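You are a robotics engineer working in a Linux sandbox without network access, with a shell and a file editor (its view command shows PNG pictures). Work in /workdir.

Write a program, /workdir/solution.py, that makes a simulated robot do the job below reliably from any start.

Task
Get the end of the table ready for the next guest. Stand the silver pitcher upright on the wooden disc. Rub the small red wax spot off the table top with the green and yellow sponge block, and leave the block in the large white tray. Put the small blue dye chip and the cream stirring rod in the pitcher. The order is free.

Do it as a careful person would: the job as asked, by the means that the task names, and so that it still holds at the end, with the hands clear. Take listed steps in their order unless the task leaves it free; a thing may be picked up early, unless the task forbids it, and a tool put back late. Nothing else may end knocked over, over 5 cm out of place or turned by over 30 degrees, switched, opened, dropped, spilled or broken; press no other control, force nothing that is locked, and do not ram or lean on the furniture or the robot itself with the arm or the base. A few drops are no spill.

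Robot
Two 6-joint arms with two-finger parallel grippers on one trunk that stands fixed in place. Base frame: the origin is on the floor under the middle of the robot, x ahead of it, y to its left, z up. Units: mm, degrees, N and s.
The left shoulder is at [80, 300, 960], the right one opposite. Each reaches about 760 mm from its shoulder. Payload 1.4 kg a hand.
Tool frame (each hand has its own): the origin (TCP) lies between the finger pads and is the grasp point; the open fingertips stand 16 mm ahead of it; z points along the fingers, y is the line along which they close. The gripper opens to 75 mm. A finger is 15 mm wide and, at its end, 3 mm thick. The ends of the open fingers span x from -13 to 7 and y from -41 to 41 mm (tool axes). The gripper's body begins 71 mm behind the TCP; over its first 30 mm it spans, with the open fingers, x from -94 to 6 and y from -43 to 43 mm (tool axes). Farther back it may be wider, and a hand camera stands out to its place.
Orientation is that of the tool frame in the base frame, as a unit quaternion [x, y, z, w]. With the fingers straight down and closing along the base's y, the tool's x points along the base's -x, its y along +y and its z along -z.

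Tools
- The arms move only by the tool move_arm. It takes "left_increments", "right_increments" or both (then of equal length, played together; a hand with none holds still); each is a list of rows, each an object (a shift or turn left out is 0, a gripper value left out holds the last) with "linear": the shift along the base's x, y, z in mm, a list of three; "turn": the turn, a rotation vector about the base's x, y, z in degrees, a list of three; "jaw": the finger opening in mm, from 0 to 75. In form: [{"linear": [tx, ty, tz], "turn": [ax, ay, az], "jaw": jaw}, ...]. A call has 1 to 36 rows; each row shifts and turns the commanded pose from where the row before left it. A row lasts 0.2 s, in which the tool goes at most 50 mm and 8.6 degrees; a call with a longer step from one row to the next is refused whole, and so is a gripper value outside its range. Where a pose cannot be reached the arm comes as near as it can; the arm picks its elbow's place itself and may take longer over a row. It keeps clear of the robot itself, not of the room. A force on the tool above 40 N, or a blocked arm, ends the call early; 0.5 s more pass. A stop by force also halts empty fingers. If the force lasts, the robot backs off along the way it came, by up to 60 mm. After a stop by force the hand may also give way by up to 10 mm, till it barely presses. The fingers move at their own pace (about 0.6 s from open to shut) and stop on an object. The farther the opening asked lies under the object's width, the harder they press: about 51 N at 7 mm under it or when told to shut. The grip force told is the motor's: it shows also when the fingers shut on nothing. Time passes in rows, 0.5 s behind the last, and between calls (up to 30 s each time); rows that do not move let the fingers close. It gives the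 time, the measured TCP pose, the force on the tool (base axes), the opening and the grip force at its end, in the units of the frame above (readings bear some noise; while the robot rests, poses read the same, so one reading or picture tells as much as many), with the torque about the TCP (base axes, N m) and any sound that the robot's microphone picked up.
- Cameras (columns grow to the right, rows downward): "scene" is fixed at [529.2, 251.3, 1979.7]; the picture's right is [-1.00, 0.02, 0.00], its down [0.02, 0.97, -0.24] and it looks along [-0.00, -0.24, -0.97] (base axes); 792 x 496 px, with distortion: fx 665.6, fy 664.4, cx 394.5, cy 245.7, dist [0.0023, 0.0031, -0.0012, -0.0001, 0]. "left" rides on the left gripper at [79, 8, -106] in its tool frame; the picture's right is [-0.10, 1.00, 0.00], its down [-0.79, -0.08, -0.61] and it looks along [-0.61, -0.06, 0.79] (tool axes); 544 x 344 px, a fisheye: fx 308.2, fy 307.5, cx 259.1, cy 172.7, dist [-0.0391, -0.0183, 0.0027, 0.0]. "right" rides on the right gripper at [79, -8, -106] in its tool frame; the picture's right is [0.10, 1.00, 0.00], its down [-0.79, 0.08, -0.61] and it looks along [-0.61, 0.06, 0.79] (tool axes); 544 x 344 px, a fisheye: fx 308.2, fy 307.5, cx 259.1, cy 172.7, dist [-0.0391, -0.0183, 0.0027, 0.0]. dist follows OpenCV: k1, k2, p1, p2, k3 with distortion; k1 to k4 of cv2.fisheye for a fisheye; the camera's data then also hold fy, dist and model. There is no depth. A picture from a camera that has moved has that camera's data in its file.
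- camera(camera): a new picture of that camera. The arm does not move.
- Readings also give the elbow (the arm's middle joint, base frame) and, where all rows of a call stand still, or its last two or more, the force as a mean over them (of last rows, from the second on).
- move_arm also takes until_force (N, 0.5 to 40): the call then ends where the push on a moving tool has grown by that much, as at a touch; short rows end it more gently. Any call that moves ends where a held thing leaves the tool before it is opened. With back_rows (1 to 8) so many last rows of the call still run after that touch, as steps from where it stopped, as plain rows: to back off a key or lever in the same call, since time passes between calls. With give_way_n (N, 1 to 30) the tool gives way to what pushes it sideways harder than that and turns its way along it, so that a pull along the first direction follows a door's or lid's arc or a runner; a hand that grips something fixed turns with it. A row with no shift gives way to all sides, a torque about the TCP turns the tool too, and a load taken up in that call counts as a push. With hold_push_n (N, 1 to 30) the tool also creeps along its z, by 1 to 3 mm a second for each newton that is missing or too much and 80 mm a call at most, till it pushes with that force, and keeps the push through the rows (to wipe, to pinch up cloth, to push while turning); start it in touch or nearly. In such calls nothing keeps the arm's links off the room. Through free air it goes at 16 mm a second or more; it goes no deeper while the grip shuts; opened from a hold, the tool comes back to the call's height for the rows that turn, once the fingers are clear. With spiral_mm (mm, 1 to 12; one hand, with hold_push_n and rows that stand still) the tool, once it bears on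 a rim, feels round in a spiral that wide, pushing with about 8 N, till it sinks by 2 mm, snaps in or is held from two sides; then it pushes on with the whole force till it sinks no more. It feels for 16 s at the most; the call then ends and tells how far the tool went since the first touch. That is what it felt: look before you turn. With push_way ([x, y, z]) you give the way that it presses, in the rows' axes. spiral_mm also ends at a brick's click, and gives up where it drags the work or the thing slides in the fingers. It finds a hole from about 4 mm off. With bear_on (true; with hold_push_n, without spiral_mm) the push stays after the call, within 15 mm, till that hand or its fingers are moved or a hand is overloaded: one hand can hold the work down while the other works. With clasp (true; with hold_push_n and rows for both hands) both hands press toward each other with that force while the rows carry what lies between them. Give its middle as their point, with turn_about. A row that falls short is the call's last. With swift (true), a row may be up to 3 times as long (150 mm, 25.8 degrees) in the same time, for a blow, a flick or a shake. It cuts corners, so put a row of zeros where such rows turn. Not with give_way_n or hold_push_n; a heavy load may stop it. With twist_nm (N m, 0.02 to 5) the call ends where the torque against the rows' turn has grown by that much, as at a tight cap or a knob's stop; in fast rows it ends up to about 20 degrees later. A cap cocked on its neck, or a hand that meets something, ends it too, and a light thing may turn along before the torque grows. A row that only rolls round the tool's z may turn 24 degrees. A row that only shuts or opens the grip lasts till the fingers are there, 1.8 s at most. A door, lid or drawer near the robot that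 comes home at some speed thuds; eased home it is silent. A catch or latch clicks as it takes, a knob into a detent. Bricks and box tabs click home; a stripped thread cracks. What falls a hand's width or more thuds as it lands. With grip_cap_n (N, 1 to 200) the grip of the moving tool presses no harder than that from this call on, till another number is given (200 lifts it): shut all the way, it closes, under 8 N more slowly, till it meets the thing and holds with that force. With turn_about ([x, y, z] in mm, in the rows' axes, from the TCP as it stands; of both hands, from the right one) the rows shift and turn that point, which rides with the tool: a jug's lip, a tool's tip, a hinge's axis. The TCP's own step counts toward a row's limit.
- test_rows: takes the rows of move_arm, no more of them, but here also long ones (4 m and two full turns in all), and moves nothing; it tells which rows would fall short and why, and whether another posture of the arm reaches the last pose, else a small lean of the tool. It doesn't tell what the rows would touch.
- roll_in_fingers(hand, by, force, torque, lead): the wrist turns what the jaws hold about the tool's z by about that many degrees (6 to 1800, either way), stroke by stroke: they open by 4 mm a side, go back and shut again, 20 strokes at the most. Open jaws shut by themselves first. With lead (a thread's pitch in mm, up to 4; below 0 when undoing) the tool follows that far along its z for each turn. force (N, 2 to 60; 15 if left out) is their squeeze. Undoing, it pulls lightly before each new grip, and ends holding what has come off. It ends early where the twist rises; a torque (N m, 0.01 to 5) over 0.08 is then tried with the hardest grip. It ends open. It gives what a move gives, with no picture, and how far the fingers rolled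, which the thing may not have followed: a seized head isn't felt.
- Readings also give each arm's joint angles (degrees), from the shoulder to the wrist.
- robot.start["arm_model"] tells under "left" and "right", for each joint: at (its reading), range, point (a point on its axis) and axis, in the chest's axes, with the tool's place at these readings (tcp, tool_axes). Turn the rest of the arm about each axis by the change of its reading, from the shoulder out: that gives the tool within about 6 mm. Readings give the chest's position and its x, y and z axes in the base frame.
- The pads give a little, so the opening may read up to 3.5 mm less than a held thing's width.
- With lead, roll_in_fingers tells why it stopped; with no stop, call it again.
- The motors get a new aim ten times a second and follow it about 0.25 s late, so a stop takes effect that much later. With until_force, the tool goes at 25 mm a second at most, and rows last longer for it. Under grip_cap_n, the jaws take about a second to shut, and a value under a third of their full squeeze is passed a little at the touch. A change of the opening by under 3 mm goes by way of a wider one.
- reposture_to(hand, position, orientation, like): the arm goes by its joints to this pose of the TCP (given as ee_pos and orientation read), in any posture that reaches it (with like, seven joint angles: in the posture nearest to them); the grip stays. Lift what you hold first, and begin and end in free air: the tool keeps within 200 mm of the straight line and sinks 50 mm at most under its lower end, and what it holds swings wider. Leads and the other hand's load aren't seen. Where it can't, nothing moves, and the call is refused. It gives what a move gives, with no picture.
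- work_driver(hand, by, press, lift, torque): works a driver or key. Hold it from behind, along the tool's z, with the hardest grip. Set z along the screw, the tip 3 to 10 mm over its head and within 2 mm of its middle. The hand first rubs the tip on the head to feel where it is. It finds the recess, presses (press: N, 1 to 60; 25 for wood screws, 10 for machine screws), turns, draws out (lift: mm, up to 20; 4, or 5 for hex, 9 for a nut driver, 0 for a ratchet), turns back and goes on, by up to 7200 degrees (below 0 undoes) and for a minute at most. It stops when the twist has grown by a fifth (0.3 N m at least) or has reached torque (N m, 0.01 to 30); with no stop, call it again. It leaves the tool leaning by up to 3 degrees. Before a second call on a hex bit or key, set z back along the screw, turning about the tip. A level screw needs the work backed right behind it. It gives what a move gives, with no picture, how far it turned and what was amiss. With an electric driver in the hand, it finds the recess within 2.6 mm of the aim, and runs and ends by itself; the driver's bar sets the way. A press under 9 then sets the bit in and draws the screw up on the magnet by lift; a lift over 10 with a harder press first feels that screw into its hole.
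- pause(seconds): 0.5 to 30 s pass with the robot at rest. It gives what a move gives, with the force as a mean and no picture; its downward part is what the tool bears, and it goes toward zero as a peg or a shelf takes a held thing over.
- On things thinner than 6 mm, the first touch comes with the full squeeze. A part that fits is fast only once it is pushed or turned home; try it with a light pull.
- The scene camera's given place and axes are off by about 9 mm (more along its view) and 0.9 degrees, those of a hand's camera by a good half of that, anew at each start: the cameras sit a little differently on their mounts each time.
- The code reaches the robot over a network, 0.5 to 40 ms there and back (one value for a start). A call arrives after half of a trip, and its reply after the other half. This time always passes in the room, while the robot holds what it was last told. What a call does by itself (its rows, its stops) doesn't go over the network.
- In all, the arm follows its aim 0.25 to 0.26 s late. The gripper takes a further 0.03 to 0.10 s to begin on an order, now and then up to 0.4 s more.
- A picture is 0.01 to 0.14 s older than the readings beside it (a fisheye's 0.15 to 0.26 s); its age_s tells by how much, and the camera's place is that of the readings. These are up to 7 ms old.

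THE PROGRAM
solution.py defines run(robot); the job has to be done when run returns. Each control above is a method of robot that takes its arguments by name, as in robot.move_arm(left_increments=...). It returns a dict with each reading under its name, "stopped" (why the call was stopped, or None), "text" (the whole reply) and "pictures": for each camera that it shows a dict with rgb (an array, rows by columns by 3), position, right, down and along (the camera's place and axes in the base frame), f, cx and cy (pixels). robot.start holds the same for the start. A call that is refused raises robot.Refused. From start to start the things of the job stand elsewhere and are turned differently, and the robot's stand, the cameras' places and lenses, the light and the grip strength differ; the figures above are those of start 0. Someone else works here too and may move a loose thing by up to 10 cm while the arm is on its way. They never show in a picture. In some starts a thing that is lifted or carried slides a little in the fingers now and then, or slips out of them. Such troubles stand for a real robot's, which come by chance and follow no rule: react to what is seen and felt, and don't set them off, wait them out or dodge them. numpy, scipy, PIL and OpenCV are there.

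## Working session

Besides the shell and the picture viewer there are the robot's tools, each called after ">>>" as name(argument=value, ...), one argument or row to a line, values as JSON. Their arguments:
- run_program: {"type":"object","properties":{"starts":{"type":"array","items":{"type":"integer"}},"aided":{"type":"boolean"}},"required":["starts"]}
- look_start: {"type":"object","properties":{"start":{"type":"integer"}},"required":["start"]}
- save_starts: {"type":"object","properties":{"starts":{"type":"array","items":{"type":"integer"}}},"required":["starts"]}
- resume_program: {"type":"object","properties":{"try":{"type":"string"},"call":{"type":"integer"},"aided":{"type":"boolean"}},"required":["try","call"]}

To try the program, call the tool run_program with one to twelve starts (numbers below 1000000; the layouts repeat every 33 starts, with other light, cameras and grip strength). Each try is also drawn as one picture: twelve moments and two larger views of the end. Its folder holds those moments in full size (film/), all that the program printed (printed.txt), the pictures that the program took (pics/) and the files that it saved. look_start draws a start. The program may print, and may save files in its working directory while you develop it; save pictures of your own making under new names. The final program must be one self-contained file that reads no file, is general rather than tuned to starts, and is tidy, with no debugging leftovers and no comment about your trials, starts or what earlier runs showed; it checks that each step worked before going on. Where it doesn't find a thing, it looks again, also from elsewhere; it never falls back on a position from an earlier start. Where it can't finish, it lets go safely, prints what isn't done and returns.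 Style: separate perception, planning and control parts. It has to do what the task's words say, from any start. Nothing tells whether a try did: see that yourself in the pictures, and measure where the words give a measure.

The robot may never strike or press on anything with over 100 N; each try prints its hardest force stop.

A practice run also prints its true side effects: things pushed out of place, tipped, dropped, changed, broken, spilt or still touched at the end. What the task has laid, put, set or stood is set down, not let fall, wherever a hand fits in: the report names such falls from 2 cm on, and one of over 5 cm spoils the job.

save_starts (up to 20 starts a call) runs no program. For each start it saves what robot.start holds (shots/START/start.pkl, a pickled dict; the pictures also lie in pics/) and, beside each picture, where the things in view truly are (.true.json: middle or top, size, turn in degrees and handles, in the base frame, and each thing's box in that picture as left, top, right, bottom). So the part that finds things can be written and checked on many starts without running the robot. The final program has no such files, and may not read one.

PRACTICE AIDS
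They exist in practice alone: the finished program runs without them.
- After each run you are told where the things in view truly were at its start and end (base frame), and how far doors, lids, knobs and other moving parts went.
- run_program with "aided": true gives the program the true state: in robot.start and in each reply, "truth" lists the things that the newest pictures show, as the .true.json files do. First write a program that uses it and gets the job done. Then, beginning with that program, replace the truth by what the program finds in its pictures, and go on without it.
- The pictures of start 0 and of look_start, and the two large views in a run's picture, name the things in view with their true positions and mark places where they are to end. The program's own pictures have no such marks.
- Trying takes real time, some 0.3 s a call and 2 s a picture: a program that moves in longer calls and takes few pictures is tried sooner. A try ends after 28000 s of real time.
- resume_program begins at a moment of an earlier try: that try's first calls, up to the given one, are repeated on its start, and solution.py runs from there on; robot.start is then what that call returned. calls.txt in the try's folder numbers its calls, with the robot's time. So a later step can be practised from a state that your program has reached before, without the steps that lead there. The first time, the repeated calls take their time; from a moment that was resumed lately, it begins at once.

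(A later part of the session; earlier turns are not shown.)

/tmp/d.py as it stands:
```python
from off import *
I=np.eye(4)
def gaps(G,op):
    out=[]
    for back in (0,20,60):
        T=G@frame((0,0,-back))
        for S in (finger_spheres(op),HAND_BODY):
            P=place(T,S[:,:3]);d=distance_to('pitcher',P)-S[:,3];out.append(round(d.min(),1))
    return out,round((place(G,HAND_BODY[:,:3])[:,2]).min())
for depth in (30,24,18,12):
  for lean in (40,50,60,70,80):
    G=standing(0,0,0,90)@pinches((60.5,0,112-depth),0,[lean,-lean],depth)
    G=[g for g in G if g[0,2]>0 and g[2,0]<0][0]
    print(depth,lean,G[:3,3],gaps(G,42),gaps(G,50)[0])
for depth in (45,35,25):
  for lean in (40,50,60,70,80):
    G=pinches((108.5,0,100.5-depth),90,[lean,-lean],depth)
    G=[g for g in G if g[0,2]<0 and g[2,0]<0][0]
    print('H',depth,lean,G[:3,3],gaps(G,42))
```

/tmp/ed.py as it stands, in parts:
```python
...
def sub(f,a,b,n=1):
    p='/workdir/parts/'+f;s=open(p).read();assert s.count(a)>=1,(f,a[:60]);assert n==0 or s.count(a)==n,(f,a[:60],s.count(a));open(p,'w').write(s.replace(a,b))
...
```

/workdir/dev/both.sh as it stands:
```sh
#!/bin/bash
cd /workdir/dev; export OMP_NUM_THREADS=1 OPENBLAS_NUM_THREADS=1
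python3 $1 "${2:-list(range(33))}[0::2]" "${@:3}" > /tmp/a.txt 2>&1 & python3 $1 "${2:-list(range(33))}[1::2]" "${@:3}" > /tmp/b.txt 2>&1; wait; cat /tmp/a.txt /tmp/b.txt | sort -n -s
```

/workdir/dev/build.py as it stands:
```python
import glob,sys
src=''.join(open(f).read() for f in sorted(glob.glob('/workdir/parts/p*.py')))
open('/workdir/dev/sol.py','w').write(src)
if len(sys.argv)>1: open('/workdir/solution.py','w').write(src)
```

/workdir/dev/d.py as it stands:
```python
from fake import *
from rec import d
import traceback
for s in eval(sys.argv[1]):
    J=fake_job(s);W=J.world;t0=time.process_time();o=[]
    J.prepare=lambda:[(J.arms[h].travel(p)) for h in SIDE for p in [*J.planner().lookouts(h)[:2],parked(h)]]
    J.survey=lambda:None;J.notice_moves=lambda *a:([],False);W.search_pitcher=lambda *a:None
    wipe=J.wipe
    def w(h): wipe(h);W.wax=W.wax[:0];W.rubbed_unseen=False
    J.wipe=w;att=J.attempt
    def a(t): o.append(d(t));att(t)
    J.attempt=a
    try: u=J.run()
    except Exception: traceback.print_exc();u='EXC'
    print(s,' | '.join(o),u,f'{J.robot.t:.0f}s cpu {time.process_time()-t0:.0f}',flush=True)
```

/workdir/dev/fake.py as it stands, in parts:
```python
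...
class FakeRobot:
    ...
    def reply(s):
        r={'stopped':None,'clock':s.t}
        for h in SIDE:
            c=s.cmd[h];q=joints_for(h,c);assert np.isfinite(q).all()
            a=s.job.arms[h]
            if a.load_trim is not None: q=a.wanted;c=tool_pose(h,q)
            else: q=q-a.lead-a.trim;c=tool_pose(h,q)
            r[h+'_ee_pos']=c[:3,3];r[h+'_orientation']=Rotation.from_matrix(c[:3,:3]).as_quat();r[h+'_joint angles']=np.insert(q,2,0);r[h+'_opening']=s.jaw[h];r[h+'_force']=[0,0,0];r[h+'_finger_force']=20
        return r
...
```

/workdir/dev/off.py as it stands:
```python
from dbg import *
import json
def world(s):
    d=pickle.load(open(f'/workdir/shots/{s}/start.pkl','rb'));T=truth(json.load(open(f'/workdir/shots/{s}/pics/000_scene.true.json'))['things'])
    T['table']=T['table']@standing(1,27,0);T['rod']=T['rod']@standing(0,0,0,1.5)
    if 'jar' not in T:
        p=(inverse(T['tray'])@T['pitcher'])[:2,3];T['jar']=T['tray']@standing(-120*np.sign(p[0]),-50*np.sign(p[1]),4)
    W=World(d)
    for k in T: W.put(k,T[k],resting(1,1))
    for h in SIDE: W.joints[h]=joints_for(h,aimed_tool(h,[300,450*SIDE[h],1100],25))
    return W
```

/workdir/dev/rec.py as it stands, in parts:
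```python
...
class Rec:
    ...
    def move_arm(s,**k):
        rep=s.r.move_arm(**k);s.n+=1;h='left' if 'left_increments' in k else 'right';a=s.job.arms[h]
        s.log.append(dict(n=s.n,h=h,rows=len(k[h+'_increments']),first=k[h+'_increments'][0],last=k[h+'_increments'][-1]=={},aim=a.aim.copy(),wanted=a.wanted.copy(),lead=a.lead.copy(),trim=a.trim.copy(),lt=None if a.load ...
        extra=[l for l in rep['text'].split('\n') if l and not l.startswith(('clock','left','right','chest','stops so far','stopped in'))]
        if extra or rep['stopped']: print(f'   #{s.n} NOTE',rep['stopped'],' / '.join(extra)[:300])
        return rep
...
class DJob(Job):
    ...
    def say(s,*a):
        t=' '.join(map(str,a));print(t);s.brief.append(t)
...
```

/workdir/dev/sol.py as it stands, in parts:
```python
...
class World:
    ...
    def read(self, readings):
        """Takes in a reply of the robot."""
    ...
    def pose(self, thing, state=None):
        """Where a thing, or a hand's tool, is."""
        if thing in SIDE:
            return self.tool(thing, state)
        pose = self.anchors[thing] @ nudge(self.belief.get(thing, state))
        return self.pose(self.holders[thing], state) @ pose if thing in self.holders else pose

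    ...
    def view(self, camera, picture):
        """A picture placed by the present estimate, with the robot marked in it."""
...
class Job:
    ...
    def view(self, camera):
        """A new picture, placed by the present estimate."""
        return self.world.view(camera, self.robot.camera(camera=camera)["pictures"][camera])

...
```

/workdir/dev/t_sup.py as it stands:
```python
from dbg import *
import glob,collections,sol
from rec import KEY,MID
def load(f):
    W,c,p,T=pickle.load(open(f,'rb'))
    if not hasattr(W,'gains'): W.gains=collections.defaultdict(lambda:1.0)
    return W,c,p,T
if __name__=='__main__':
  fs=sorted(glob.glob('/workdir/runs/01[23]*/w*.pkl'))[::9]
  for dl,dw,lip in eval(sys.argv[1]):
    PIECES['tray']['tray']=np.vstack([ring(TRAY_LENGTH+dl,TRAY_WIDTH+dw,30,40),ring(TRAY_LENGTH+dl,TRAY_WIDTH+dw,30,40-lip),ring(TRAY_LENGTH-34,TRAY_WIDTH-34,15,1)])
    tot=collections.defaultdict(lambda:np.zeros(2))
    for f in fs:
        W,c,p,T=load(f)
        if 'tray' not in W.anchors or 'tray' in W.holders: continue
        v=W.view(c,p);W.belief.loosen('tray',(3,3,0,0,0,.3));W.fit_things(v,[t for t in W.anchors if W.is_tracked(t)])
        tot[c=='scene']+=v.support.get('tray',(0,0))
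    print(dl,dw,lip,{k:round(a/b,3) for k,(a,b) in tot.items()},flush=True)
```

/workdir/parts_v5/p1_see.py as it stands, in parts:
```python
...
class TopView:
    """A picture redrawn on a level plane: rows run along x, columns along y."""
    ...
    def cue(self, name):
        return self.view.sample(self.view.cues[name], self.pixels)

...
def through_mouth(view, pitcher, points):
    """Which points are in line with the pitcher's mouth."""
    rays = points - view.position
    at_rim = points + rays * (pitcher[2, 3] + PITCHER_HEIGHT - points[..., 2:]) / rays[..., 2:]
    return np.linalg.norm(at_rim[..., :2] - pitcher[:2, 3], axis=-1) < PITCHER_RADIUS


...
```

View /workdir/view/t.png

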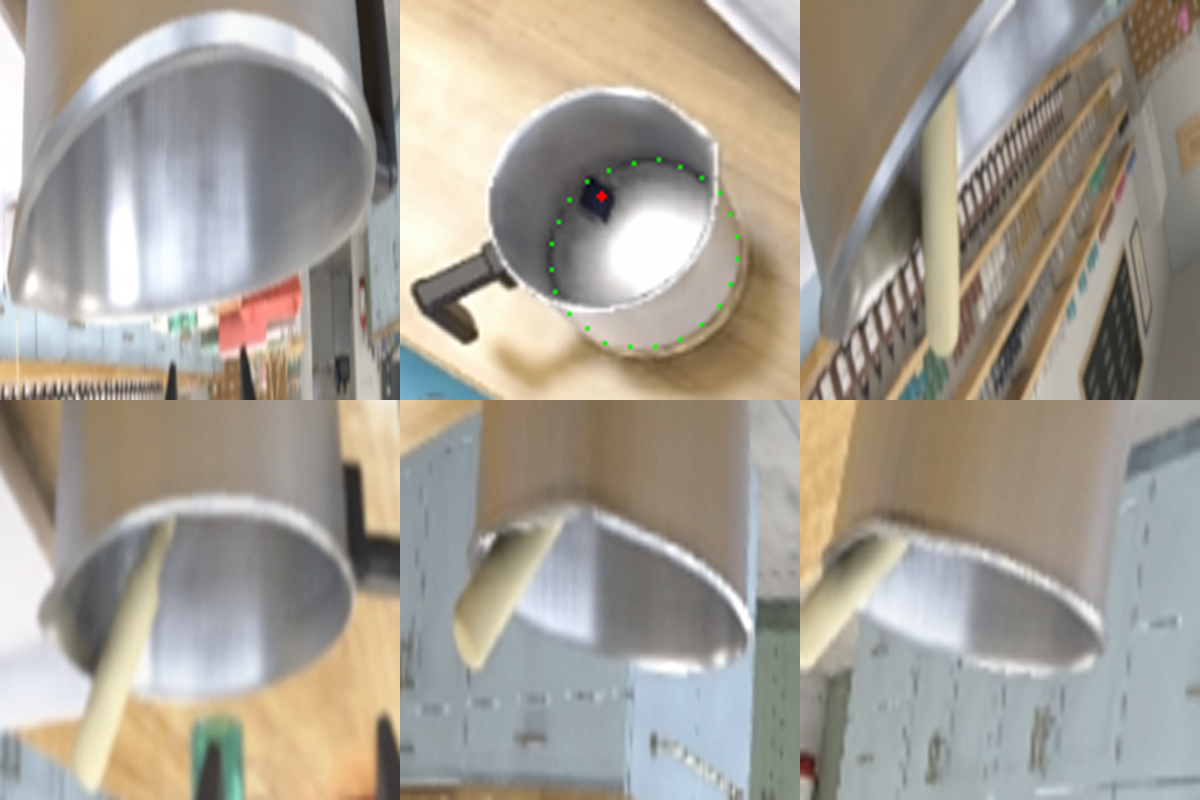

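```bash
cd /workdir/dev; grep -n '"blue"' ../parts/*; grep -n "def cue" -A22 ../parts/p1_see.py | head -60; cat > c2.py <<'E'
from t_sup import *
out=[]
for d in sorted(glob.glob('../runs/0[12][0-9]_*')):
    if d[8:11]<'017': continue
    for f in sorted(glob.glob(d+'/w*.pkl'))[6::2]:
        W,c,p,T=load(f)
        if c!='scene' or 'pitcher' not in W.anchors or 'pitcher' in W.holders: continue
        P=W.pose('pitcher');chip=[t['centre'] for t in T if 'chip' in t['name']];pit=[t['centre'] for t in T if 'pitcher' in t['name']]
        if not chip or not pit or np.hypot(*(np.array(pit[0])-P[:3,3])[:2])>35 or W.holders.get('chip') in SIDE: continue
        inside=np.hypot(*(np.array(chip[0])-P[:3,3])[:2])<55
        v=W.view(c,p);x,y,z=P[:3,3];top=TopView(v,z+CHIP_HEIGHT,1.5,(x-70,x+70),(y-70,y+70));m=through_mouth(v,P,top.points)&top.seen
        out.append((f[8:],inside,top.cue('blue'),m,getattr(top,'rgb',None),top.points,chip[0]))
pickle.dump(out,open('/tmp/c2.pkl','wb'));print(len(out),sum(o[1] for o in out))
E
python3 c2.py; grep -n "class TopView" -A32 ../parts/p1_see.py
```

```text
../parts/p1_see.py:15:            "blue": (b - np.maximum(r, g)) / total,
../parts/p1_see.py:275:    patch = coloured_patch(view, table, TABLE_Z + CHIP_HEIGHT - 4, "blue", 0.1, (120, 900), 1.5)
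../parts/p1_see.py:345:    patches = top.blobs((top.cue("blue") > 0.1) & through_mouth(view, pitcher, top.points))
../parts/p2_fit.py:11:             "scourer": {"green": 0.05}, "chip": {"blue": 0.08}, "shaft": {"cream": 0.02, "wood": 0.04},
106:    def cue(self, name):
107-        return self.view.sample(self.view.cues[name], self.pixels)
108-
109-    def edges(self, name, contrast, either_way=False):
110-        """For each outward direction, how surely a cue falls off that way (0 to 1)."""
111-        image = cv2.GaussianBlur(self.cue(name), (0, 0), max(0.6, 2.0 / self.step))
112-        gx, gy = np.gradient(image * (8.0 / self.step))
113-        size = np.hypot(gx, gy) + 1e-9
114-        strength = np.minimum(size / contrast, 1) * self.seen
115-        maps = []
116-        for angle in np.arange(self.DIRECTIONS) * 2 * np.pi / self.DIRECTIONS:
117-            cosine = -(gx * np.float32(np.cos(angle)) + gy * np.float32(np.sin(angle))) / size
118-            cosine = np.square(np.square(cosine if either_way else np.maximum(cosine, 0)))
119-            maps.append(cv2.dilate(strength * np.square(cosine), np.ones((2, 2), np.uint8)))
120-        return maps
121-
122-    def outline_score(self, edges, outline, normals, yaw):
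123-        """For each position, the mean edge response along an outline laid there."""
124-        axes = turn(2, yaw)[:2, :2]
125-        offsets = np.rint(outline @ axes.T / self.step).astype(int)
126-        bins = np.rint(heading(normals @ axes.T) * self.DIRECTIONS / 360).astype(int) % self.DIRECTIONS
127-        rows, columns = self.seen.shape
128-        total = np.zeros((rows, columns), np.float32)
300 92
94:class TopView:
95-    """A picture redrawn on a level plane: rows run along x, columns along y."""
96-
97-    DIRECTIONS = 24
98-
99-    def __init__(self, view, z, step, xs=(150, 1150), ys=(-800, 500)):
100-        self.view, self.step = view, step
101-        x, y = np.meshgrid(np.arange(*xs, step), np.arange(*ys, step), indexing="ij")
102-        self.points = np.stack([x, y, np.full(x.shape, z)], -1).astype(float)
103-        self.pixels = view.pixels(self.points).astype(np.float32)
104-        self.seen = view.sample(view.hidden, self.pixels, outside=1) == 0
105-
106-    def cue(self, name):
107-        return self.view.sample(self.view.cues[name], self.pixels)
108-
109-    def edges(self, name, contrast, either_way=False):
110-        """For each outward direction, how surely a cue falls off that way (0 to 1)."""
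111-        image = cv2.GaussianBlur(self.cue(name), (0, 0), max(0.6, 2.0 / self.step))
112-        gx, gy = np.gradient(image * (8.0 / self.step))
113-        size = np.hypot(gx, gy) + 1e-9
114-        strength = np.minimum(size / contrast, 1) * self.seen
115-        maps = []
116-        for angle in np.arange(self.DIRECTIONS) * 2 * np.pi / self.DIRECTIONS:
117-            cosine = -(gx * np.float32(np.cos(angle)) + gy * np.float32(np.sin(angle))) / size
118-            cosine = np.square(np.square(cosine if either_way else np.maximum(cosine, 0)))
119-            maps.append(cv2.dilate(strength * np.square(cosine), np.ones((2, 2), np.uint8)))
120-        return maps
121-
122-    def outline_score(self, edges, outline, normals, yaw):
123-        """For each position, the mean edge response along an outline laid there."""
124-        axes = turn(2, yaw)[:2, :2]
125-        offsets = np.rint(outline @ axes.T / self.step).astype(int)
126-        bins = np.rint(heading(normals @ axes.T) * self.DIRECTIONS / 360).astype(int) % self.DIRECTIONS
```

```bash
cd /workdir/dev; sed -n 8,22p ../parts/p1_see.py; cat > c3.py <<'E'
from dbg import *
from scipy import ndimage
O=pickle.load(open('/tmp/c2.pkl','rb'))
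def level(b,m):
    # the highest threshold at which a blob of 40 mm2 is left
    for t in np.arange(.3,-.01,-.005):
        l,n=ndimage.label((b>t)&m)
        if n and np.bincount(l.ravel())[1:].max()*2.25>40: return t
    return 0
R=[(level(o[2],o[3]),level(o[2]-np.median(o[2][o[3]]),o[3]) if o[3].any() else 0,o[1],o[0]) for o in O]
for k in (0,1):
    print('in ',np.sort([r[k] for r in R if r[2]])[:30].round(3).tolist());print('out',np.sort([r[k] for r in R if not r[2]])[::-1][:20].round(3).tolist())
print(sorted([(round(r[0],3),r[3]) for r in R if r[2]])[:14])
E
python3 c3.py
```

```text
    """Per-pixel measures, each of which is higher on some thing than around it."""
    r, g, b = (rgb[..., i].astype(np.float32) for i in range(3))
    total = r + g + b + 60
    warm, red, light = (r - b) / total, (r - g) / total, np.log(r + g + 80)
    return {"wood": warm, "red": red, "light": light, "dark": -0.3 * light,
            "pale": 0.15 * np.log(b + 40) - 0.7 * warm,
            "green": (g - np.maximum(r, b)) / total,
            "blue": (b - np.maximum(r, g)) / total,
            "cream": 0.06 * light - red}


def white_balance(picture):
    """The gains that take a camera's colour cast out of the nearly grey parts of its picture."""
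    rgb = picture["rgb"].reshape(-1, 3).astype(float)
    top = rgb.max(1)
in  [0.005, 0.015, 0.015, 0.03, 0.06, 0.07, 0.075, 0.08, 0.08, 0.08, 0.08, 0.08, 0.08, 0.08, 0.085, 0.085, 0.085, 0.085, 0.09, 0.095, 0.095, 0.095, 0.095, 0.1, 0.1, 0.105, 0.105, 0.105, 0.115, 0.115]
out [0.035, 0.03, 0.03, 0.03, 0.03, 0.03, 0.03, 0.03, 0.03, 0.03, 0.03, 0.03, 0.025, 0.025, 0.025, 0.025, 0.025, 0.025, 0.025, 0.025]
in  [0.005, 0.015, 0.015, 0.015, 0.055, 0.065, 0.075, 0.085, 0.085, 0.085, 0.085, 0.09, 0.09, 0.09, 0.09, 0.09, 0.09, 0.09, 0.09, 0.095, 0.095, 0.095, 0.095, 0.095, 0.1, 0.105, 0.105, 0.105, 0.11, 0.12]
out [0.03, 0.025, 0.025, 0.025, 0.025, 0.025, 0.025, 0.025, 0.025, 0.025, 0.025, 0.025, 0.025, 0.02, 0.02, 0.02, 0.02, 0.02, 0.02, 0.02]
[(np.float64(0.005), '019_start4109/w063.pkl'), (np.float64(0.015), '019_start14242/w081.pkl'), (np.float64(0.015), '019_start8190/w057.pkl'), (np.float64(0.03), '019_start3084/w061.pkl'), (np.float64(0.06), '020_start25536/w037.pkl'), (np.float64(0.07), '020_start25536/w035.pkl'), (np.float64(0.075), '019_start3084/w089.pkl'), (np.float64(0.08), '020_start18356/w051.pkl'), (np.float64(0.08), '020_start18356/w053.pkl'), (np.float64(0.08), '020_start18356/w055.pkl'), (np.float64(0.08), '020_start18356/w059.pkl'), (np.float64(0.08), '020_start18356/w065.pkl'), (np.float64(0.08), '020_start25536/w033.pkl'), (np.float64(0.08), '020_start28610/w059.pkl')]
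```

```bash
cd /workdir/dev; python3 - <<'E'
from ed import *
sub('p1_see.py','(top.cue("blue") > 0.1) & through_mouth','(top.cue("blue") > 0.06) & through_mouth')
E
while pgrep -f t_str.py >/dev/null; do sleep 5; done; sleep 1; cut -c1-260 /tmp/str_new.txt
```

```text
Still running in the background as job /tmp/bash_jobs.1000/c1a746ad3db4 (pid 10369).
```

```bash
cat /tmp/bash_jobs.1000/c1a746ad3db4/stdout
```

```text
0 spo>wax>tab 0.4r/20 | pit>dis 1.4r/60 | spo>tra 1.2r/38 | chi>pit 0.4l/22z61 | rod>pit 0.5l/27 18s
1 spo>wax>tab 0.4r/20 | pit>tab 0.3r/48+10 | chi>pit 0.2l/12z61 | pit>dis 0.0l/62H | spo>tra 1.0r/38 | rod>pit 0.6l/12 32s
2 spo>wax>tra 2.0r/30 | tra>tab 0.1r/23 180mm miss2 | pit>tab 0.0r/48 | tra>tab 0.1r/23 180mm miss5 | chi>pit 0.0l/0z61 | pit>dis 0.0r/62H | rod>pit 0.5l/12 45s
3 spo>wax>tab 0.3r/10 | pit>dis 0.0l/62H | spo>tra 1.0r/38 | chi>pit 1.5l/0z86 | rod>pit 0.5l/12 16s
4 spo>wax>tra 2.1r/45 | tra>tab 0.3r/27 100mm miss2 | pit>tab 0.4r/48+10 | tra>tab 0.2r/27 100mm miss3 | chi>pit 3.1l/49z61 | rod>pit 2.4l/38 | pit>dis 0.1l/68H 36s
5 spo>wax>tab 0.3r/10 | pit>dis 1.8l/60+10 | spo>tra 1.3r/38 | chi>pit 0.8l/12z68 | rod>pit 0.5l/24 17s
6 spo>wax>tab 0.4r/20 | pit>tab 0.0r/48 | spo>tra 0.7r/30 | pit>tab 0.0r/40 | chi>pit 0.6r/36z61 | rod>pit 2.6l/38 | pit>dis 0.0r/62H 36s
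7 spo>wax>tab 0.4r/20 | pit>tab 0.0r/62H | chi>pit 1.7l/36z61 | rod>pit 0.5l/27 | pit>dis 0.0l/40 | tra>tab 2.5r/41 80mm miss5 | spo>tra 1.8r/45 | tra>tab 1.0r/41 80mm miss0 120s
8 spo>wax>tab 0.3r/10 | pit>dis 0.0r/62H | chi>pit 0.7r/22z68 | rod>pit 0.7l/38 | spo>tra 2.5r/45 92s
9 spo>wax>tab 0.3r/10 | pit>tab 0.3r/48+10 | chi>pit 0.4r/30z61 | pit>dis 0.0l/48 | spo>tra 1.2r/38 | rod>pit 0.7l/24 39s
10 spo>wax>tab 1.0r/30 | pit>tab 1.7r/60+10 | spo>tra 1.3r/45 | chi>pit 0.9l/22z68 | pit>dis 0.0l/62H | rod>pit 0.6l/24 35s
11 spo>wax>tab 0.4r/10 | pit>dis 1.0r/54+10 | spo>tra 1.2r/38 | chi>pit 0.2l/22z61 | rod>pit 0.5l/27 18s
12 spo>wax>tab 0.4r/20 | pit>tab 1.9r/60+10 | chi>pit 0.6l/12z68 | pit>dis 0.0l/40 | spo>tra 2.0r/45 | rod>pit 0.5l/12 45s
13 spo>wax>tab 0.4r/20 | pit>tab 0.0r/62H | chi>pit 1.3l/49z61 | rod>pit 2.4l/38 | pit>dis 0.0l/62H | spo>tra 1.2r/38 73s
14 spo>wax>tab 0.3r/10 | tra>tab 0.1r/23 200mm miss2 | spo>tra 0.3r/10 | pit>tab 0.3r/48+10 | tra>tab 0.7r/37 200mm miss9 | chi>pit 0.7l/22z61 | rod>pit 0.5l/27 | pit>dis 0.0r/62H 37s
15 spo>wax>tab 0.3r/10 | tra>tab 0.1r/23 200mm miss3 | spo>tra 0.3r/10 | pit>tab 0.3r/48+10 | tra>tab 0.2r/27 200mm miss1 | chi>pit 0.2l/12z61 | rod>pit 0.4l/24 | pit>dis 0.0r/55H 54s
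16 spo>wax>tra 0.4r/20 | pit>tab 0.3r/48+10 | chi>pit 3.7l/49z61 | rod>pit 2.5l/38 | pit>dis 0.0r/48H 24s
17 spo>wax>tab 0.3r/10 | tra>tab 0.4r/37 160mm miss7 | spo>tra 1.4r/38 | pit>tab 0.3r/48+10 | tra>tab 0.3r/37 160mm miss5 | chi>pit 0.1l/12z61 | pit>dis 0.0l/40 | rod>pit 0.4l/12 51s
18 spo>wax>tra 0.8r/30 | tra>tab 0.1r/23 140mm miss5 | pit>tab 0.6r/54 | tra>tab 0.2r/27 140mm miss3 | pit>tab 0.8r/54 | chi>pit 0.4r/30z61 | rod>pit 2.7l/38 | pit>dis 0.1r/68H 45s
19 spo>wax>tab 0.4r/20 | pit>tab 0.4r/48+10 | spo>tra 1.6r/45 | chi>pit 1.5r/45z61 | pit>dis 0.0l/62H | rod>pit 0.9l/0 41s
20 spo>wax>tra 1.4r/30 | pit>tab 1.9r/60+10 | chi>pit 0.7r/41z61 | rod>pit 2.6l/38 | pit>dis 0.2r/68H 23s
21 spo>wax>tab 3.2r/30 | pit>tab 2.0r/60+10 | chi>pit 0.7l/30z61 | rod>pit 0.5l/27 | pit>dis 0.0l/62H | spo>tra 2.3r/45 80s
22 spo>wax>tab 0.4r/20 | pit>tab 0.0r/48 | spo>tra 0.9r/38 | chi>pit 0.4r/30z61 | rod>pit 0.8l/38 | pit>dis 0.0l/62H 31s
23 spo>wax>tab 0.3r/10 | pit>tab 0.3r/48+10 | pit>tab 0.0r/40 | spo>tra 1.2r/38 | chi>pit 0.5r/30z61 | rod>pit 0.5l/24 | pit>dis 0.0r/62H 49s
24 spo>wax>tra 0.4r/20 | pit>tab 0.4r/48+10 | chi>pit 0.6r/36z61 | rod>pit 2.6l/38 | pit>dis 0.1r/62H 24s
25 spo>wax>tab 0.4r/20 | pit>tab 0.3r/48+10 | spo>tra 1.8r/38 | chi>pit 0.6l/12z68 | pit>dis 0.0l/55H | rod>pit 0.7l/12 36s
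26 spo>wax>tab 0.3r/10 | pit>dis 1.2r/54+10 | spo>tra 1.3r/45 | chi>pit 2.6l/30z94 | rod>pit 0.8l/24 23s
27 spo>wax>tab 0.8r/30 | pit>tab 1.2r/54+10 | chi>pit 0.9l/22z68 | rod>pit 0.5l/27 | pit>dis 0.0l/62H | spo>tra 1.3r/45 24s
28 spo>wax>tra 1.3r/30 | tra>tab 0.1r/23 180mm miss2 | pit>tab 0.8r/54+10 | tra>tab 0.2r/27 180mm miss4 | chi>pit 0.3l/22z61 | rod>pit 0.5l/27 | pit>dis 0.0l/62H 30s
29 spo>wax>tab 0.3r/10 | pit>tab 0.1r/48 | spo>tra 0.8r/30 | chi>pit 0.1l/12z61 | pit>dis 0.0l/48 | rod>pit 0.5l/12 39s
30 spo>wax>tab 0.4r/20 | pit>tab 0.0r/48 | spo>tra 0.7r/30 | pit>tab 0.0r/48 | chi>pit 0.9l/41z61 | rod>pit 2.5l/38 | pit>dis 0.0r/62H 36s
31 spo>wax>tab 0.3r/10 | tra>tab 2.1r/23 100mm miss4 | spo>tra 0.7r/30 | pit>tab 2.1r/60+10 | chi>pit 0.2l/12z61 | rod>pit 0.4l/24 | pit>dis 0.0r/62H | tra>tab 0.2r/27 100mm miss6 36s
32 spo>wax>tab 0.3r/10 | tra>tab 0.2r/27 100mm miss2 | pit>dis 0.5l/62+10H | spo>tra 0.8r/30 | tra>tab 0.3r/27 100mm miss9 | chi>pit 0.1l/0z61 | rod>pit 0.4l/12 43s
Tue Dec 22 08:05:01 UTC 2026
```

```bash
cd /workdir/dev; sed -i "s/if l and not l.startswith(('clock','left','right','chest','stops so far','stopped in'))\]/if l and ('out of reach' in l or not l.startswith(('clock','left','right','chest','stops so far','stopped in')))]/" rec.py; grep -c "out of reach" rec.py; python3 - <<'E'
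import re
s=open('rec.py').read()
s=s.replace("""if extra or rep['stopped']: print(f'   #{s.n} NOTE',rep['stopped'],' / '.join(extra)[:300])""","""if extra or rep['stopped']: s.job.say(f'   #{s.n} NOTE',rep['stopped'],' / '.join(extra)[:200])""")
open('rec.py','w').write(s)
E
python3 build.py; python3 lint.py; cat ../solution.py; timeout 500 python3 d.py "[25]" 2>&1 | tail -12 | cut -c1-200
```

```text
1
unused []
dups set()
attrs never read set()
import sys
sys.path.insert(0,'/workdir/dev')
from rec import run
    ~~~~~~~~~~~^^^^^^^^^^^^^^^^^^^^^^^^^^^^^^^^^^^^^^^^^^^^^^^^^^^^^^^^^^^^^^^^^^^^^^^
  File "/workdir/dev/sol.py", line 2355, in follow
    self.send(aims)
    ~~~~~~~~~^^^^^^
  File "/workdir/dev/sol.py", line 2295, in send
    self.play(rows[first:first + MOST_ROWS], poses[min(first + MOST_ROWS, len(poses) - 1)], options)
    ~~~~~~~~~^^^^^^^^^^^^^^^^^^^^^^^^^^^^^^^^^^^^^^^^^^^^^^^^^^^^^^^^^^^^^^^^^^^^^^^^^^^^^^^^^^^^^^^
  File "/workdir/dev/sol.py", line 2313, in play
    if "out of reach" in reply["text"]:
                         ~~~~~^^^^^^^^
KeyError: 'text'
25  EXC 4s cpu 0
```

```bash
cd /workdir/dev; grep -n "stopped" fake.py; sed -i "s/'stopped':None/'text':'','stopped':None/; s/stopped=None/text='',stopped=None/" fake.py; grep -n "stopped" fake.py;  timeout 550 bash both.sh d.py "[25,22]" 2>&1 | tail -12 | cut -c1-300
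```

```text
8:        r={'stopped':None,'clock':s.t}
8:        r={'text':'','stopped':None,'clock':s.t}
22 sponge>wax>table 0.4 r/20 | pitcher>table 0.0 r/48 | sponge>tray 0.9 r/38 | chip>pitcher 0.4 r/30 | rod>pitcher 0.8 l/24 | pitcher>disc 0.0 l/62H [] 251s cpu 43
25 sponge>wax>table 0.4 r/20 | pitcher>table 0.3 r/48+10 | chip>pitcher 0.9 l/12 | rod>pitcher 0.5 l/12 | pitcher>disc 0.0 l/62H | sponge>tray 1.2 r/38 [] 253s cpu 43
```

>>> run_program(
  starts=[24511,21439,23487,33124,33220,26561,40029,40063,40097,40131,40166,40203],
  aided=true,
)

```text
start 24511: the program ran to its end; ended at 27 s after 23 calls; force stops 0; side effects: none; picture: runs/024_start24511/film.png
truly, at the start (base frame, mm): pouring pitcher middle [641.0, -114.0, 960.0], turned 99.0 degrees; large wooden lid middle [711.0, 180.0, 907.0], turned 12.0 degrees; sponge middle [430.0, -255.0, 929.0]; work tray middle [754.0, -158.0, 920.0], turned 89.0 degrees; dye chip middle [461.0, 190.0, 906.0], turned 59.0 degrees; stirring rod middle [397.0, 207.0, 907.0], turned 180.0 degrees
truly, at the end (base frame, mm): pouring pitcher middle [641.0, -114.0, 960.0], turned 99.0 degrees; large wooden lid middle [711.0, 180.0, 907.0], turned 12.0 degrees; sponge middle [436.0, -266.0, 916.0]; work tray middle [754.0, -158.0, 920.0], turned 89.0 degrees; dye chip middle [461.0, 190.0, 906.0], turned 59.0 degrees; stirring rod middle [397.0, 207.0, 907.0], turned 180.0 degrees
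   #1 NOTE None left hand out of reach, approached as far as the arm can: row 2 (row 2: the arm would meet the robot's body; short by 1.0 mm and 4.0 degrees)
   #4 NOTE None left hand out of reach, approached as far as the arm can: row 1 (row 1: the arm would meet the robot's body; short by 15.0 mm and 3.0 degrees)
   #7 NOTE None left hand out of reach, approached as far as the arm can: row 2 (row 2: the arm would meet the robot's body; short by 6.0 mm and 1.0 degrees)
   #9 NOTE None left hand out of reach, approached as far as the arm can: row 1 (row 1: the arm would meet the robot's body; short by 13.0 mm and 4.0 degrees)
   #12 NOTE None left hand out of reach, approached as far as the arm can: row 2 (row 2: the arm would meet the robot's body; short by 5.0 mm and 0.0 degrees)
   #14 NOTE None left hand out of reach, approached as far as the arm can: row 1 (row 1: the arm would meet the robot's body; short by 11.0 mm and 4.0 degrees)
   #17 NOTE None left hand out of reach, approached as far as the arm can: row 1 (row 1: the arm would meet the robot's body; short by 4.0 mm and 0.0 degrees)
   #19 NOTE None left hand out of reach, approached as far as the arm can: row 1 (row 1: the arm would meet the robot's body; short by 11.0 mm and 4.0 degrees)
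   #22 NOTE None left hand out of reach, approached as far as the arm can: row 1 (row 1: the arm would meet the robot's body; short by 6.0 mm and 1.0 degrees)
Not done: the left arm cannot be drawn back; the wax spot is not seen to be gone; the sponge is not in the tray; the chip is not seen in the pitcher; the rod is not seen in the pitcher; the pitcher is not on the disc. t=27 cpu 12

start 21439: the program ran to its end; ended at 27 s after 23 calls; force stops 0; side effects: none; picture: runs/024_start21439/film.png
truly, at the start (base frame, mm): pouring pitcher middle [616.0, -197.0, 960.0], turned 100.0 degrees; large wooden lid middle [707.0, 3.0, 907.0], turned -118.0 degrees; sponge middle [424.0, -284.0, 916.0]; work tray middle [730.0, -240.0, 920.0], turned 90.0 degrees; dye chip middle [527.0, 4.0, 906.0], turned -3.0 degrees; stirring rod middle [397.0, 157.0, 907.0], turned 180.0 degrees
truly, at the end (base frame, mm): pouring pitcher middle [616.0, -197.0, 960.0], turned 100.0 degrees; large wooden lid middle [707.0, 3.0, 907.0], turned -118.0 degrees; sponge middle [424.0, -284.0, 916.0]; work tray middle [730.0, -240.0, 920.0], turned 90.0 degrees; dye chip middle [527.0, 4.0, 906.0], turned -3.0 degrees; stirring rod middle [397.0, 157.0, 907.0], turned 180.0 degrees
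   #1 NOTE None left hand out of reach, approached as far as the arm can: row 2 (row 2: the arm would meet the robot's body; short by 1.0 mm and 4.0 degrees)
   #4 NOTE None left hand out of reach, approached as far as the arm can: row 1 (row 1: the arm would meet the robot's body; short by 14.0 mm and 3.0 degrees)
   #7 NOTE None left hand out of reach, approached as far as the arm can: row 1 (row 1: the arm would meet the robot's body; short by 3.0 mm and 0.0 degrees)
   #9 NOTE None left hand out of reach, approached as far as the arm can: row 1 (row 1: the arm would meet the robot's body; short by 12.0 mm and 3.0 degrees)
   #12 NOTE None left hand out of reach, approached as far as the arm can: row 2 (row 2: the arm would meet the robot's body; short by 7.0 mm and 1.0 degrees)
   #14 NOTE None left hand out of reach, approached as far as the arm can: row 1 (row 1: the arm would meet the robot's body; short by 11.0 mm and 3.0 degrees)
   #17 NOTE None left hand out of reach, approached as far as the arm can: row 2 (row 2: the arm would meet the robot's body; short by 6.0 mm and 0.0 degrees)
   #19 NOTE None left hand out of reach, approached as far as the arm can: row 1 (row 1: the arm would meet the robot's body; short by 14.0 mm and 4.0 degrees)
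   #22 NOTE None left hand out of reach, approached as far as the arm can: row 1 (row 1: the arm would meet the robot's body; short by 4.0 mm and 1.0 degrees)
Not done: the left arm cannot be drawn back; the wax spot is not seen to be gone; the sponge is not in the tray; the chip is not seen in the pitcher; the rod is not seen in the pitcher; the pitcher is not on the disc. t=27 cpu 11

start 23487: the program ran to its end; ended at 347 s after 168 calls; force stops 0; side effects: none; picture: runs/024_start23487/film.png
truly, at the start (base frame, mm): pouring pitcher middle [630.0, -510.0, 960.0], turned -123.0 degrees; large wooden lid middle [778.0, -38.0, 907.0], turned 3.0 degrees; sponge middle [371.0, -228.0, 916.0]; work tray middle [576.0, -401.0, 920.0], turned -133.0 degrees; dye chip middle [600.0, -88.0, 906.0], turned -160.0 degrees; stirring rod middle [640.0, 149.0, 907.0], turned 135.0 degrees; extra long wick middle [523.0, -282.0, 968.0], turned -133.0 degrees; votive jar middle [523.0, -282.0, 929.0], turned -133.0 degrees
truly, at the end (base frame, mm): pouring pitcher middle [751.0, -44.0, 970.0], turned -169.0 degrees; large wooden lid middle [778.0, -38.0, 907.0], turned 3.0 degrees; sponge middle [517.0, -400.0, 920.0]; work tray middle [578.0, -400.0, 920.0], turned -133.0 degrees; dye chip middle [795.0, -26.0, 924.0], turned -105.0 degrees; stirring rod middle [780.0, -47.0, 984.0], turned -18.0 degrees; extra long wick middle [524.0, -282.0, 968.0], turned -133.0 degrees; votive jar middle [524.0, -282.0, 929.0], turned -133.0 degrees
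STEP #14 t32 sponge>wax>tray 0.4 r/20
STEP #49 t106 pitcher>table 0.3 r/48+10
STEP #75 t161 chip>pitcher 0.6 r/36
STEP #102 t220 rod>pitcher 3.5 l/38
STEP #134 t285 pitcher>disc 0.0 r/62H
The job is done. t=346 cpu 89

start 33124: the program ran to its end; ended at 390 s after 192 calls; force stops 0; side effects: none; picture: runs/024_start33124/film.png
truly, at the start (base frame, mm): pouring pitcher middle [641.0, -114.0, 960.0], turned 99.0 degrees; large wooden lid middle [711.0, 180.0, 907.0], turned 12.0 degrees; sponge middle [449.0, -244.0, 916.0]; work tray middle [754.0, -158.0, 920.0], turned 89.0 degrees; dye chip middle [461.0, 190.0, 906.0], turned 59.0 degrees; stirring rod middle [397.0, 207.0, 907.0], turned 180.0 degrees
truly, at the end (base frame, mm): pouring pitcher middle [682.0, 175.0, 970.0], turned -173.0 degrees; large wooden lid middle [711.0, 180.0, 907.0], turned 12.0 degrees; sponge middle [632.0, -197.0, 920.0]; work tray middle [754.0, -159.0, 920.0], turned 89.0 degrees; stirring rod middle [707.0, 170.0, 984.0], turned -64.0 degrees
STEP #15 t35 sponge>wax>table 0.4 r/20
STEP #46 t101 pitcher>table 0.3 r/48+10
STEP #72 t163 chip>pitcher 0.4 l/12
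STEP #102 t220 rod>pitcher 0.4 l/17
STEP #132 t283 pitcher>disc 0.0 l/62H
STEP #164 t338 sponge>tray 0.9 r/38
The job is done. t=390 cpu 101

start 33220: the program ran to its end; ended at 397 s after 189 calls; force stops 0; side effects: none; picture: runs/024_start33220/film.png
truly, at the start (base frame, mm): pouring pitcher middle [616.0, -197.0, 960.0], turned 100.0 degrees; large wooden lid middle [707.0, 3.0, 907.0], turned -118.0 degrees; sponge middle [439.0, -292.0, 916.0]; work tray middle [730.0, -240.0, 920.0], turned 90.0 degrees; dye chip middle [527.0, 4.0, 906.0], turned -3.0 degrees; stirring rod middle [397.0, 157.0, 907.0], turned 180.0 degrees
truly, at the end (base frame, mm): pouring pitcher middle [682.0, 12.0, 970.0], turned 158.0 degrees; large wooden lid middle [707.0, 3.0, 907.0], turned -118.0 degrees; sponge middle [606.0, -260.0, 920.0]; work tray middle [730.0, -241.0, 920.0], turned 90.0 degrees; dye chip middle [716.0, 31.0, 924.0], turned 46.0 degrees; stirring rod middle [703.0, 10.0, 984.0], turned 20.0 degrees
STEP #14 t33 sponge>wax>table 0.3 r/10
STEP #45 t100 pitcher>table 0.0 r/48
STEP #70 t166 chip>pitcher 0.6 r/30
STEP #98 t223 rod>pitcher 0.7 l/36
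STEP #127 t283 pitcher>disc 0.0 l/55H
STEP #161 t345 sponge>tray 0.7 r/30
The job is done. t=397 cpu 102

start 26561: the program ran to its end; ended at 387 s after 184 calls; force stops 0; side effects: none; picture: runs/024_start26561/film.png
truly, at the start (base frame, mm): pouring pitcher middle [604.0, -74.0, 960.0], turned 86.0 degrees; large wooden lid middle [600.0, 147.0, 907.0], turned -61.0 degrees; sponge middle [401.0, -199.0, 916.0]; work tray middle [704.0, -143.0, 920.0], turned 76.0 degrees; dye chip middle [408.0, 18.0, 906.0], turned -86.0 degrees; stirring rod middle [347.0, 207.0, 907.0], turned 180.0 degrees
truly, at the end (base frame, mm): pouring pitcher middle [616.0, 171.0, 970.0], turned 57.0 degrees; large wooden lid middle [600.0, 147.0, 907.0], turned -61.0 degrees; sponge middle [600.0, -137.0, 920.0]; work tray middle [704.0, -143.0, 920.0], turned 76.0 degrees; dye chip middle [595.0, 115.0, 924.0], turned -104.0 degrees; stirring rod middle [605.0, 141.0, 984.0], turned -38.0 degrees
STEP #14 t33 sponge>wax>table 0.3 r/10
STEP #45 t98 pitcher>table 0.4 r/48+10
STEP #72 t163 sponge>tray 0.9 r/38
STEP #98 t212 chip>pitcher 0.1 l/12
STEP #126 t270 pitcher>disc 0.0 l/48
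STEP #156 t328 rod>pitcher 0.5 l/12
The job is done. t=386 cpu 110

start 40029: the program ran to its end; ended at 324 s after 163 calls; force stops 0; side effects: none; picture: runs/024_start40029/film.png
truly, at the start (base frame, mm): pouring pitcher middle [649.0, -72.0, 960.0], turned 95.0 degrees; large wooden lid middle [528.0, 151.0, 907.0], turned 177.0 degrees; sponge middle [455.0, -251.0, 916.0]; work tray middle [758.0, -125.0, 920.0], turned 85.0 degrees; dye chip middle [474.0, 12.0, 906.0], turned 81.0 degrees; stirring rod middle [397.0, 207.0, 907.0], turned 180.0 degrees
truly, at the end (base frame, mm): pouring pitcher middle [515.0, 177.0, 970.0], turned 107.0 degrees; large wooden lid middle [528.0, 151.0, 907.0], turned 177.0 degrees; sponge middle [632.0, -151.0, 920.0]; work tray middle [758.0, -125.0, 920.0], turned 85.0 degrees; dye chip middle [552.0, 140.0, 924.0], turned 143.0 degrees; stirring rod middle [530.0, 155.0, 984.0], turned 16.0 degrees
STEP #14 t32 sponge>wax>table 0.5 r/20
STEP #45 t98 pitcher>disc 1.3 r/60
STEP #74 t156 sponge>tray 1.2 r/38
STEP #102 t208 chip>pitcher 0.5 l/22
STEP #133 t268 rod>pitcher 0.4 l/12
The job is done. t=324 cpu 78

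start 40063: the program ran to its end; ended at 378 s after 185 calls; force stops 0; side effects: none; picture: runs/024_start40063/film.png
truly, at the start (base frame, mm): pouring pitcher middle [635.0, -186.0, 960.0], turned 125.0 degrees; large wooden lid middle [690.0, 205.0, 907.0], turned 150.0 degrees; sponge middle [439.0, -189.0, 916.0]; work tray middle [756.0, -178.0, 920.0], turned 115.0 degrees; dye chip middle [461.0, 113.0, 906.0], turned -1.0 degrees; stirring rod middle [397.0, 207.0, 907.0], turned 180.0 degrees
truly, at the end (base frame, mm): pouring pitcher middle [662.0, 203.0, 970.0], turned -177.0 degrees; large wooden lid middle [690.0, 205.0, 907.0], turned 150.0 degrees; sponge middle [638.0, -213.0, 920.0]; work tray middle [756.0, -179.0, 920.0], turned 115.0 degrees; dye chip middle [717.0, 195.0, 924.0], turned -20.0 degrees; stirring rod middle [680.0, 202.0, 984.0], turned -64.0 degrees
STEP #14 t32 sponge>wax>table 0.4 r/20
STEP #46 t100 pitcher>table 0.3 r/48+10
STEP #71 t161 chip>pitcher 0.2 l/12
STEP #98 t215 rod>pitcher 0.5 l/27
STEP #129 t278 pitcher>disc 0.0 l/62H
STEP #159 t330 sponge>tray 1.2 r/38
The job is done. t=378 cpu 100

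start 40097: the program ran to its end; ended at 455 s after 219 calls; force stops 0; side effects: none; picture: runs/024_start40097/film.png
truly, at the start (base frame, mm): pouring pitcher middle [808.0, -212.0, 960.0], turned -83.0 degrees; large wooden lid middle [623.0, 102.0, 907.0], turned -34.0 degrees; sponge middle [392.0, -196.0, 916.0]; work tray middle [697.0, -162.0, 920.0], turned -93.0 degrees; dye chip middle [426.0, 253.0, 906.0], turned 127.0 degrees; stirring rod middle [347.0, 257.0, 907.0], turned 180.0 degrees; votive jar middle [580.0, -105.0, 929.0], turned -93.0 degrees; extra long wick middle [580.0, -105.0, 968.0], turned -93.0 degrees
truly, at the end (base frame, mm): pouring pitcher middle [657.0, 100.0, 970.0], turned 1.0 degrees; large wooden lid middle [623.0, 102.0, 907.0], turned -34.0 degrees; sponge middle [641.0, -199.0, 920.0]; work tray middle [685.0, -161.0, 920.0], turned -92.0 degrees; dye chip middle [669.0, 116.0, 924.0], turned 146.0 degrees; stirring rod middle [635.0, 107.0, 984.0], turned 92.0 degrees
STEP #14 t33 sponge>wax>table 0.4 r/20
STEP #45 t99 tray>table 0.2 r/23
STEP #67 t147 sponge>tray 0.4 r/20
STEP #92 t195 pitcher>table 0.3 r/48+10
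STEP #121 t262 tray>table 0.4 r/37
STEP #137 t300 chip>pitcher 0.1 l/12
STEP #165 t353 pitcher>disc 0.2 l/54
STEP #191 t403 rod>pitcher 0.6 l/12
The job is done. t=455 cpu 116

start 40131: the program ran to its end; ended at 374 s after 189 calls; force stops 0; side effects: none; picture: runs/024_start40131/film.png
truly, at the start (base frame, mm): pouring pitcher middle [607.0, -76.0, 960.0], turned 116.0 degrees; large wooden lid middle [639.0, 190.0, 907.0], turned 171.0 degrees; sponge middle [400.0, -166.0, 916.0]; work tray middle [728.0, -87.0, 920.0], turned 106.0 degrees; dye chip middle [379.0, 101.0, 906.0], turned 110.0 degrees; stirring rod middle [347.0, 257.0, 907.0], turned 180.0 degrees
truly, at the end (base frame, mm): pouring pitcher middle [624.0, 215.0, 970.0], turned 120.0 degrees; large wooden lid middle [639.0, 190.0, 907.0], turned 171.0 degrees; sponge middle [618.0, -141.0, 920.0]; work tray middle [728.0, -89.0, 920.0], turned 106.0 degrees; dye chip middle [671.0, 215.0, 927.0], turned 16.0 degrees; stirring rod middle [629.0, 190.0, 984.0], turned 80.0 degrees
STEP #14 t32 sponge>wax>table 0.3 r/10
STEP #45 t101 pitcher>disc 0.0 l/62H
STEP #75 t158 sponge>tray 1.2 r/38
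STEP #104 t213 chip>pitcher 1.5 l/0
STEP #131 t264 rod>pitcher 0.5 l/24
   RECOVER #146 the left arm has no free way
STEP #159 t318 rod>pitcher 1.2 l/24
The job is done. t=374 cpu 88

start 40166: the program ran to its end; ended at 331 s after 161 calls; force stops 0; side effects: none; picture: runs/024_start40166/film.png
truly, at the start (base frame, mm): pouring pitcher middle [626.0, 2.0, 960.0], turned 95.0 degrees; large wooden lid middle [608.0, 196.0, 907.0], turned 81.0 degrees; sponge middle [388.0, -228.0, 916.0]; work tray middle [736.0, -50.0, 920.0], turned 85.0 degrees; dye chip middle [387.0, 77.0, 906.0], turned -114.0 degrees; stirring rod middle [347.0, 257.0, 907.0], turned 180.0 degrees
truly, at the end (base frame, mm): pouring pitcher middle [605.0, 224.0, 970.0], turned 98.0 degrees; large wooden lid middle [608.0, 196.0, 907.0], turned 81.0 degrees; sponge middle [614.0, -85.0, 920.0]; work tray middle [736.0, -51.0, 920.0], turned 86.0 degrees; dye chip middle [649.0, 193.0, 924.0], turned 11.0 degrees; stirring rod middle [609.0, 189.0, 984.0], turned -27.0 degrees
STEP #14 t33 sponge>wax>table 0.4 r/20
STEP #45 t98 pitcher>disc 1.8 l/60+10
STEP #76 t159 sponge>tray 1.3 r/45
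STEP #102 t208 chip>pitcher 0.6 l/0
STEP #132 t271 rod>pitcher 0.4 l/17
The job is done. t=331 cpu 83

start 40203: the program ran to its end; ended at 466 s after 232 calls; force stops 0; side effects: none; picture: runs/024_start40203/film.png
truly, at the start (base frame, mm): pouring pitcher middle [663.0, -217.0, 960.0], turned 98.0 degrees; large wooden lid middle [598.0, 99.0, 907.0], turned 19.0 degrees; sponge middle [387.0, -307.0, 916.0]; work tray middle [775.0, -264.0, 920.0], turned 88.0 degrees; dye chip middle [404.0, 133.0, 906.0], turned 83.0 degrees; stirring rod middle [347.0, 157.0, 907.0], turned 180.0 degrees
truly, at the end (base frame, mm): pouring pitcher middle [589.0, 124.0, 970.0], turned 121.0 degrees; large wooden lid middle [598.0, 99.0, 907.0], turned 19.0 degrees; sponge middle [652.0, -285.0, 920.0]; work tray middle [774.0, -267.0, 920.0], turned 88.0 degrees; dye chip middle [592.0, 106.0, 924.0], turned 34.0 degrees; stirring rod middle [593.0, 101.0, 984.0], turned -65.0 degrees
STEP #14 t31 sponge>wax>table 0.3 r/10
STEP #46 t96 pitcher>table 0.4 r/48+10
STEP #76 t162 chip>pitcher 0.4 r/30
STEP #111 t232 pitcher>disc 0.0 l/48
STEP #142 t297 sponge>tray 1.2 r/38
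STEP #170 t351 pitcher>disc 0.0 l/62H
STEP #203 t409 rod>pitcher 0.8 l/38
The job is done. t=466 cpu 121
```

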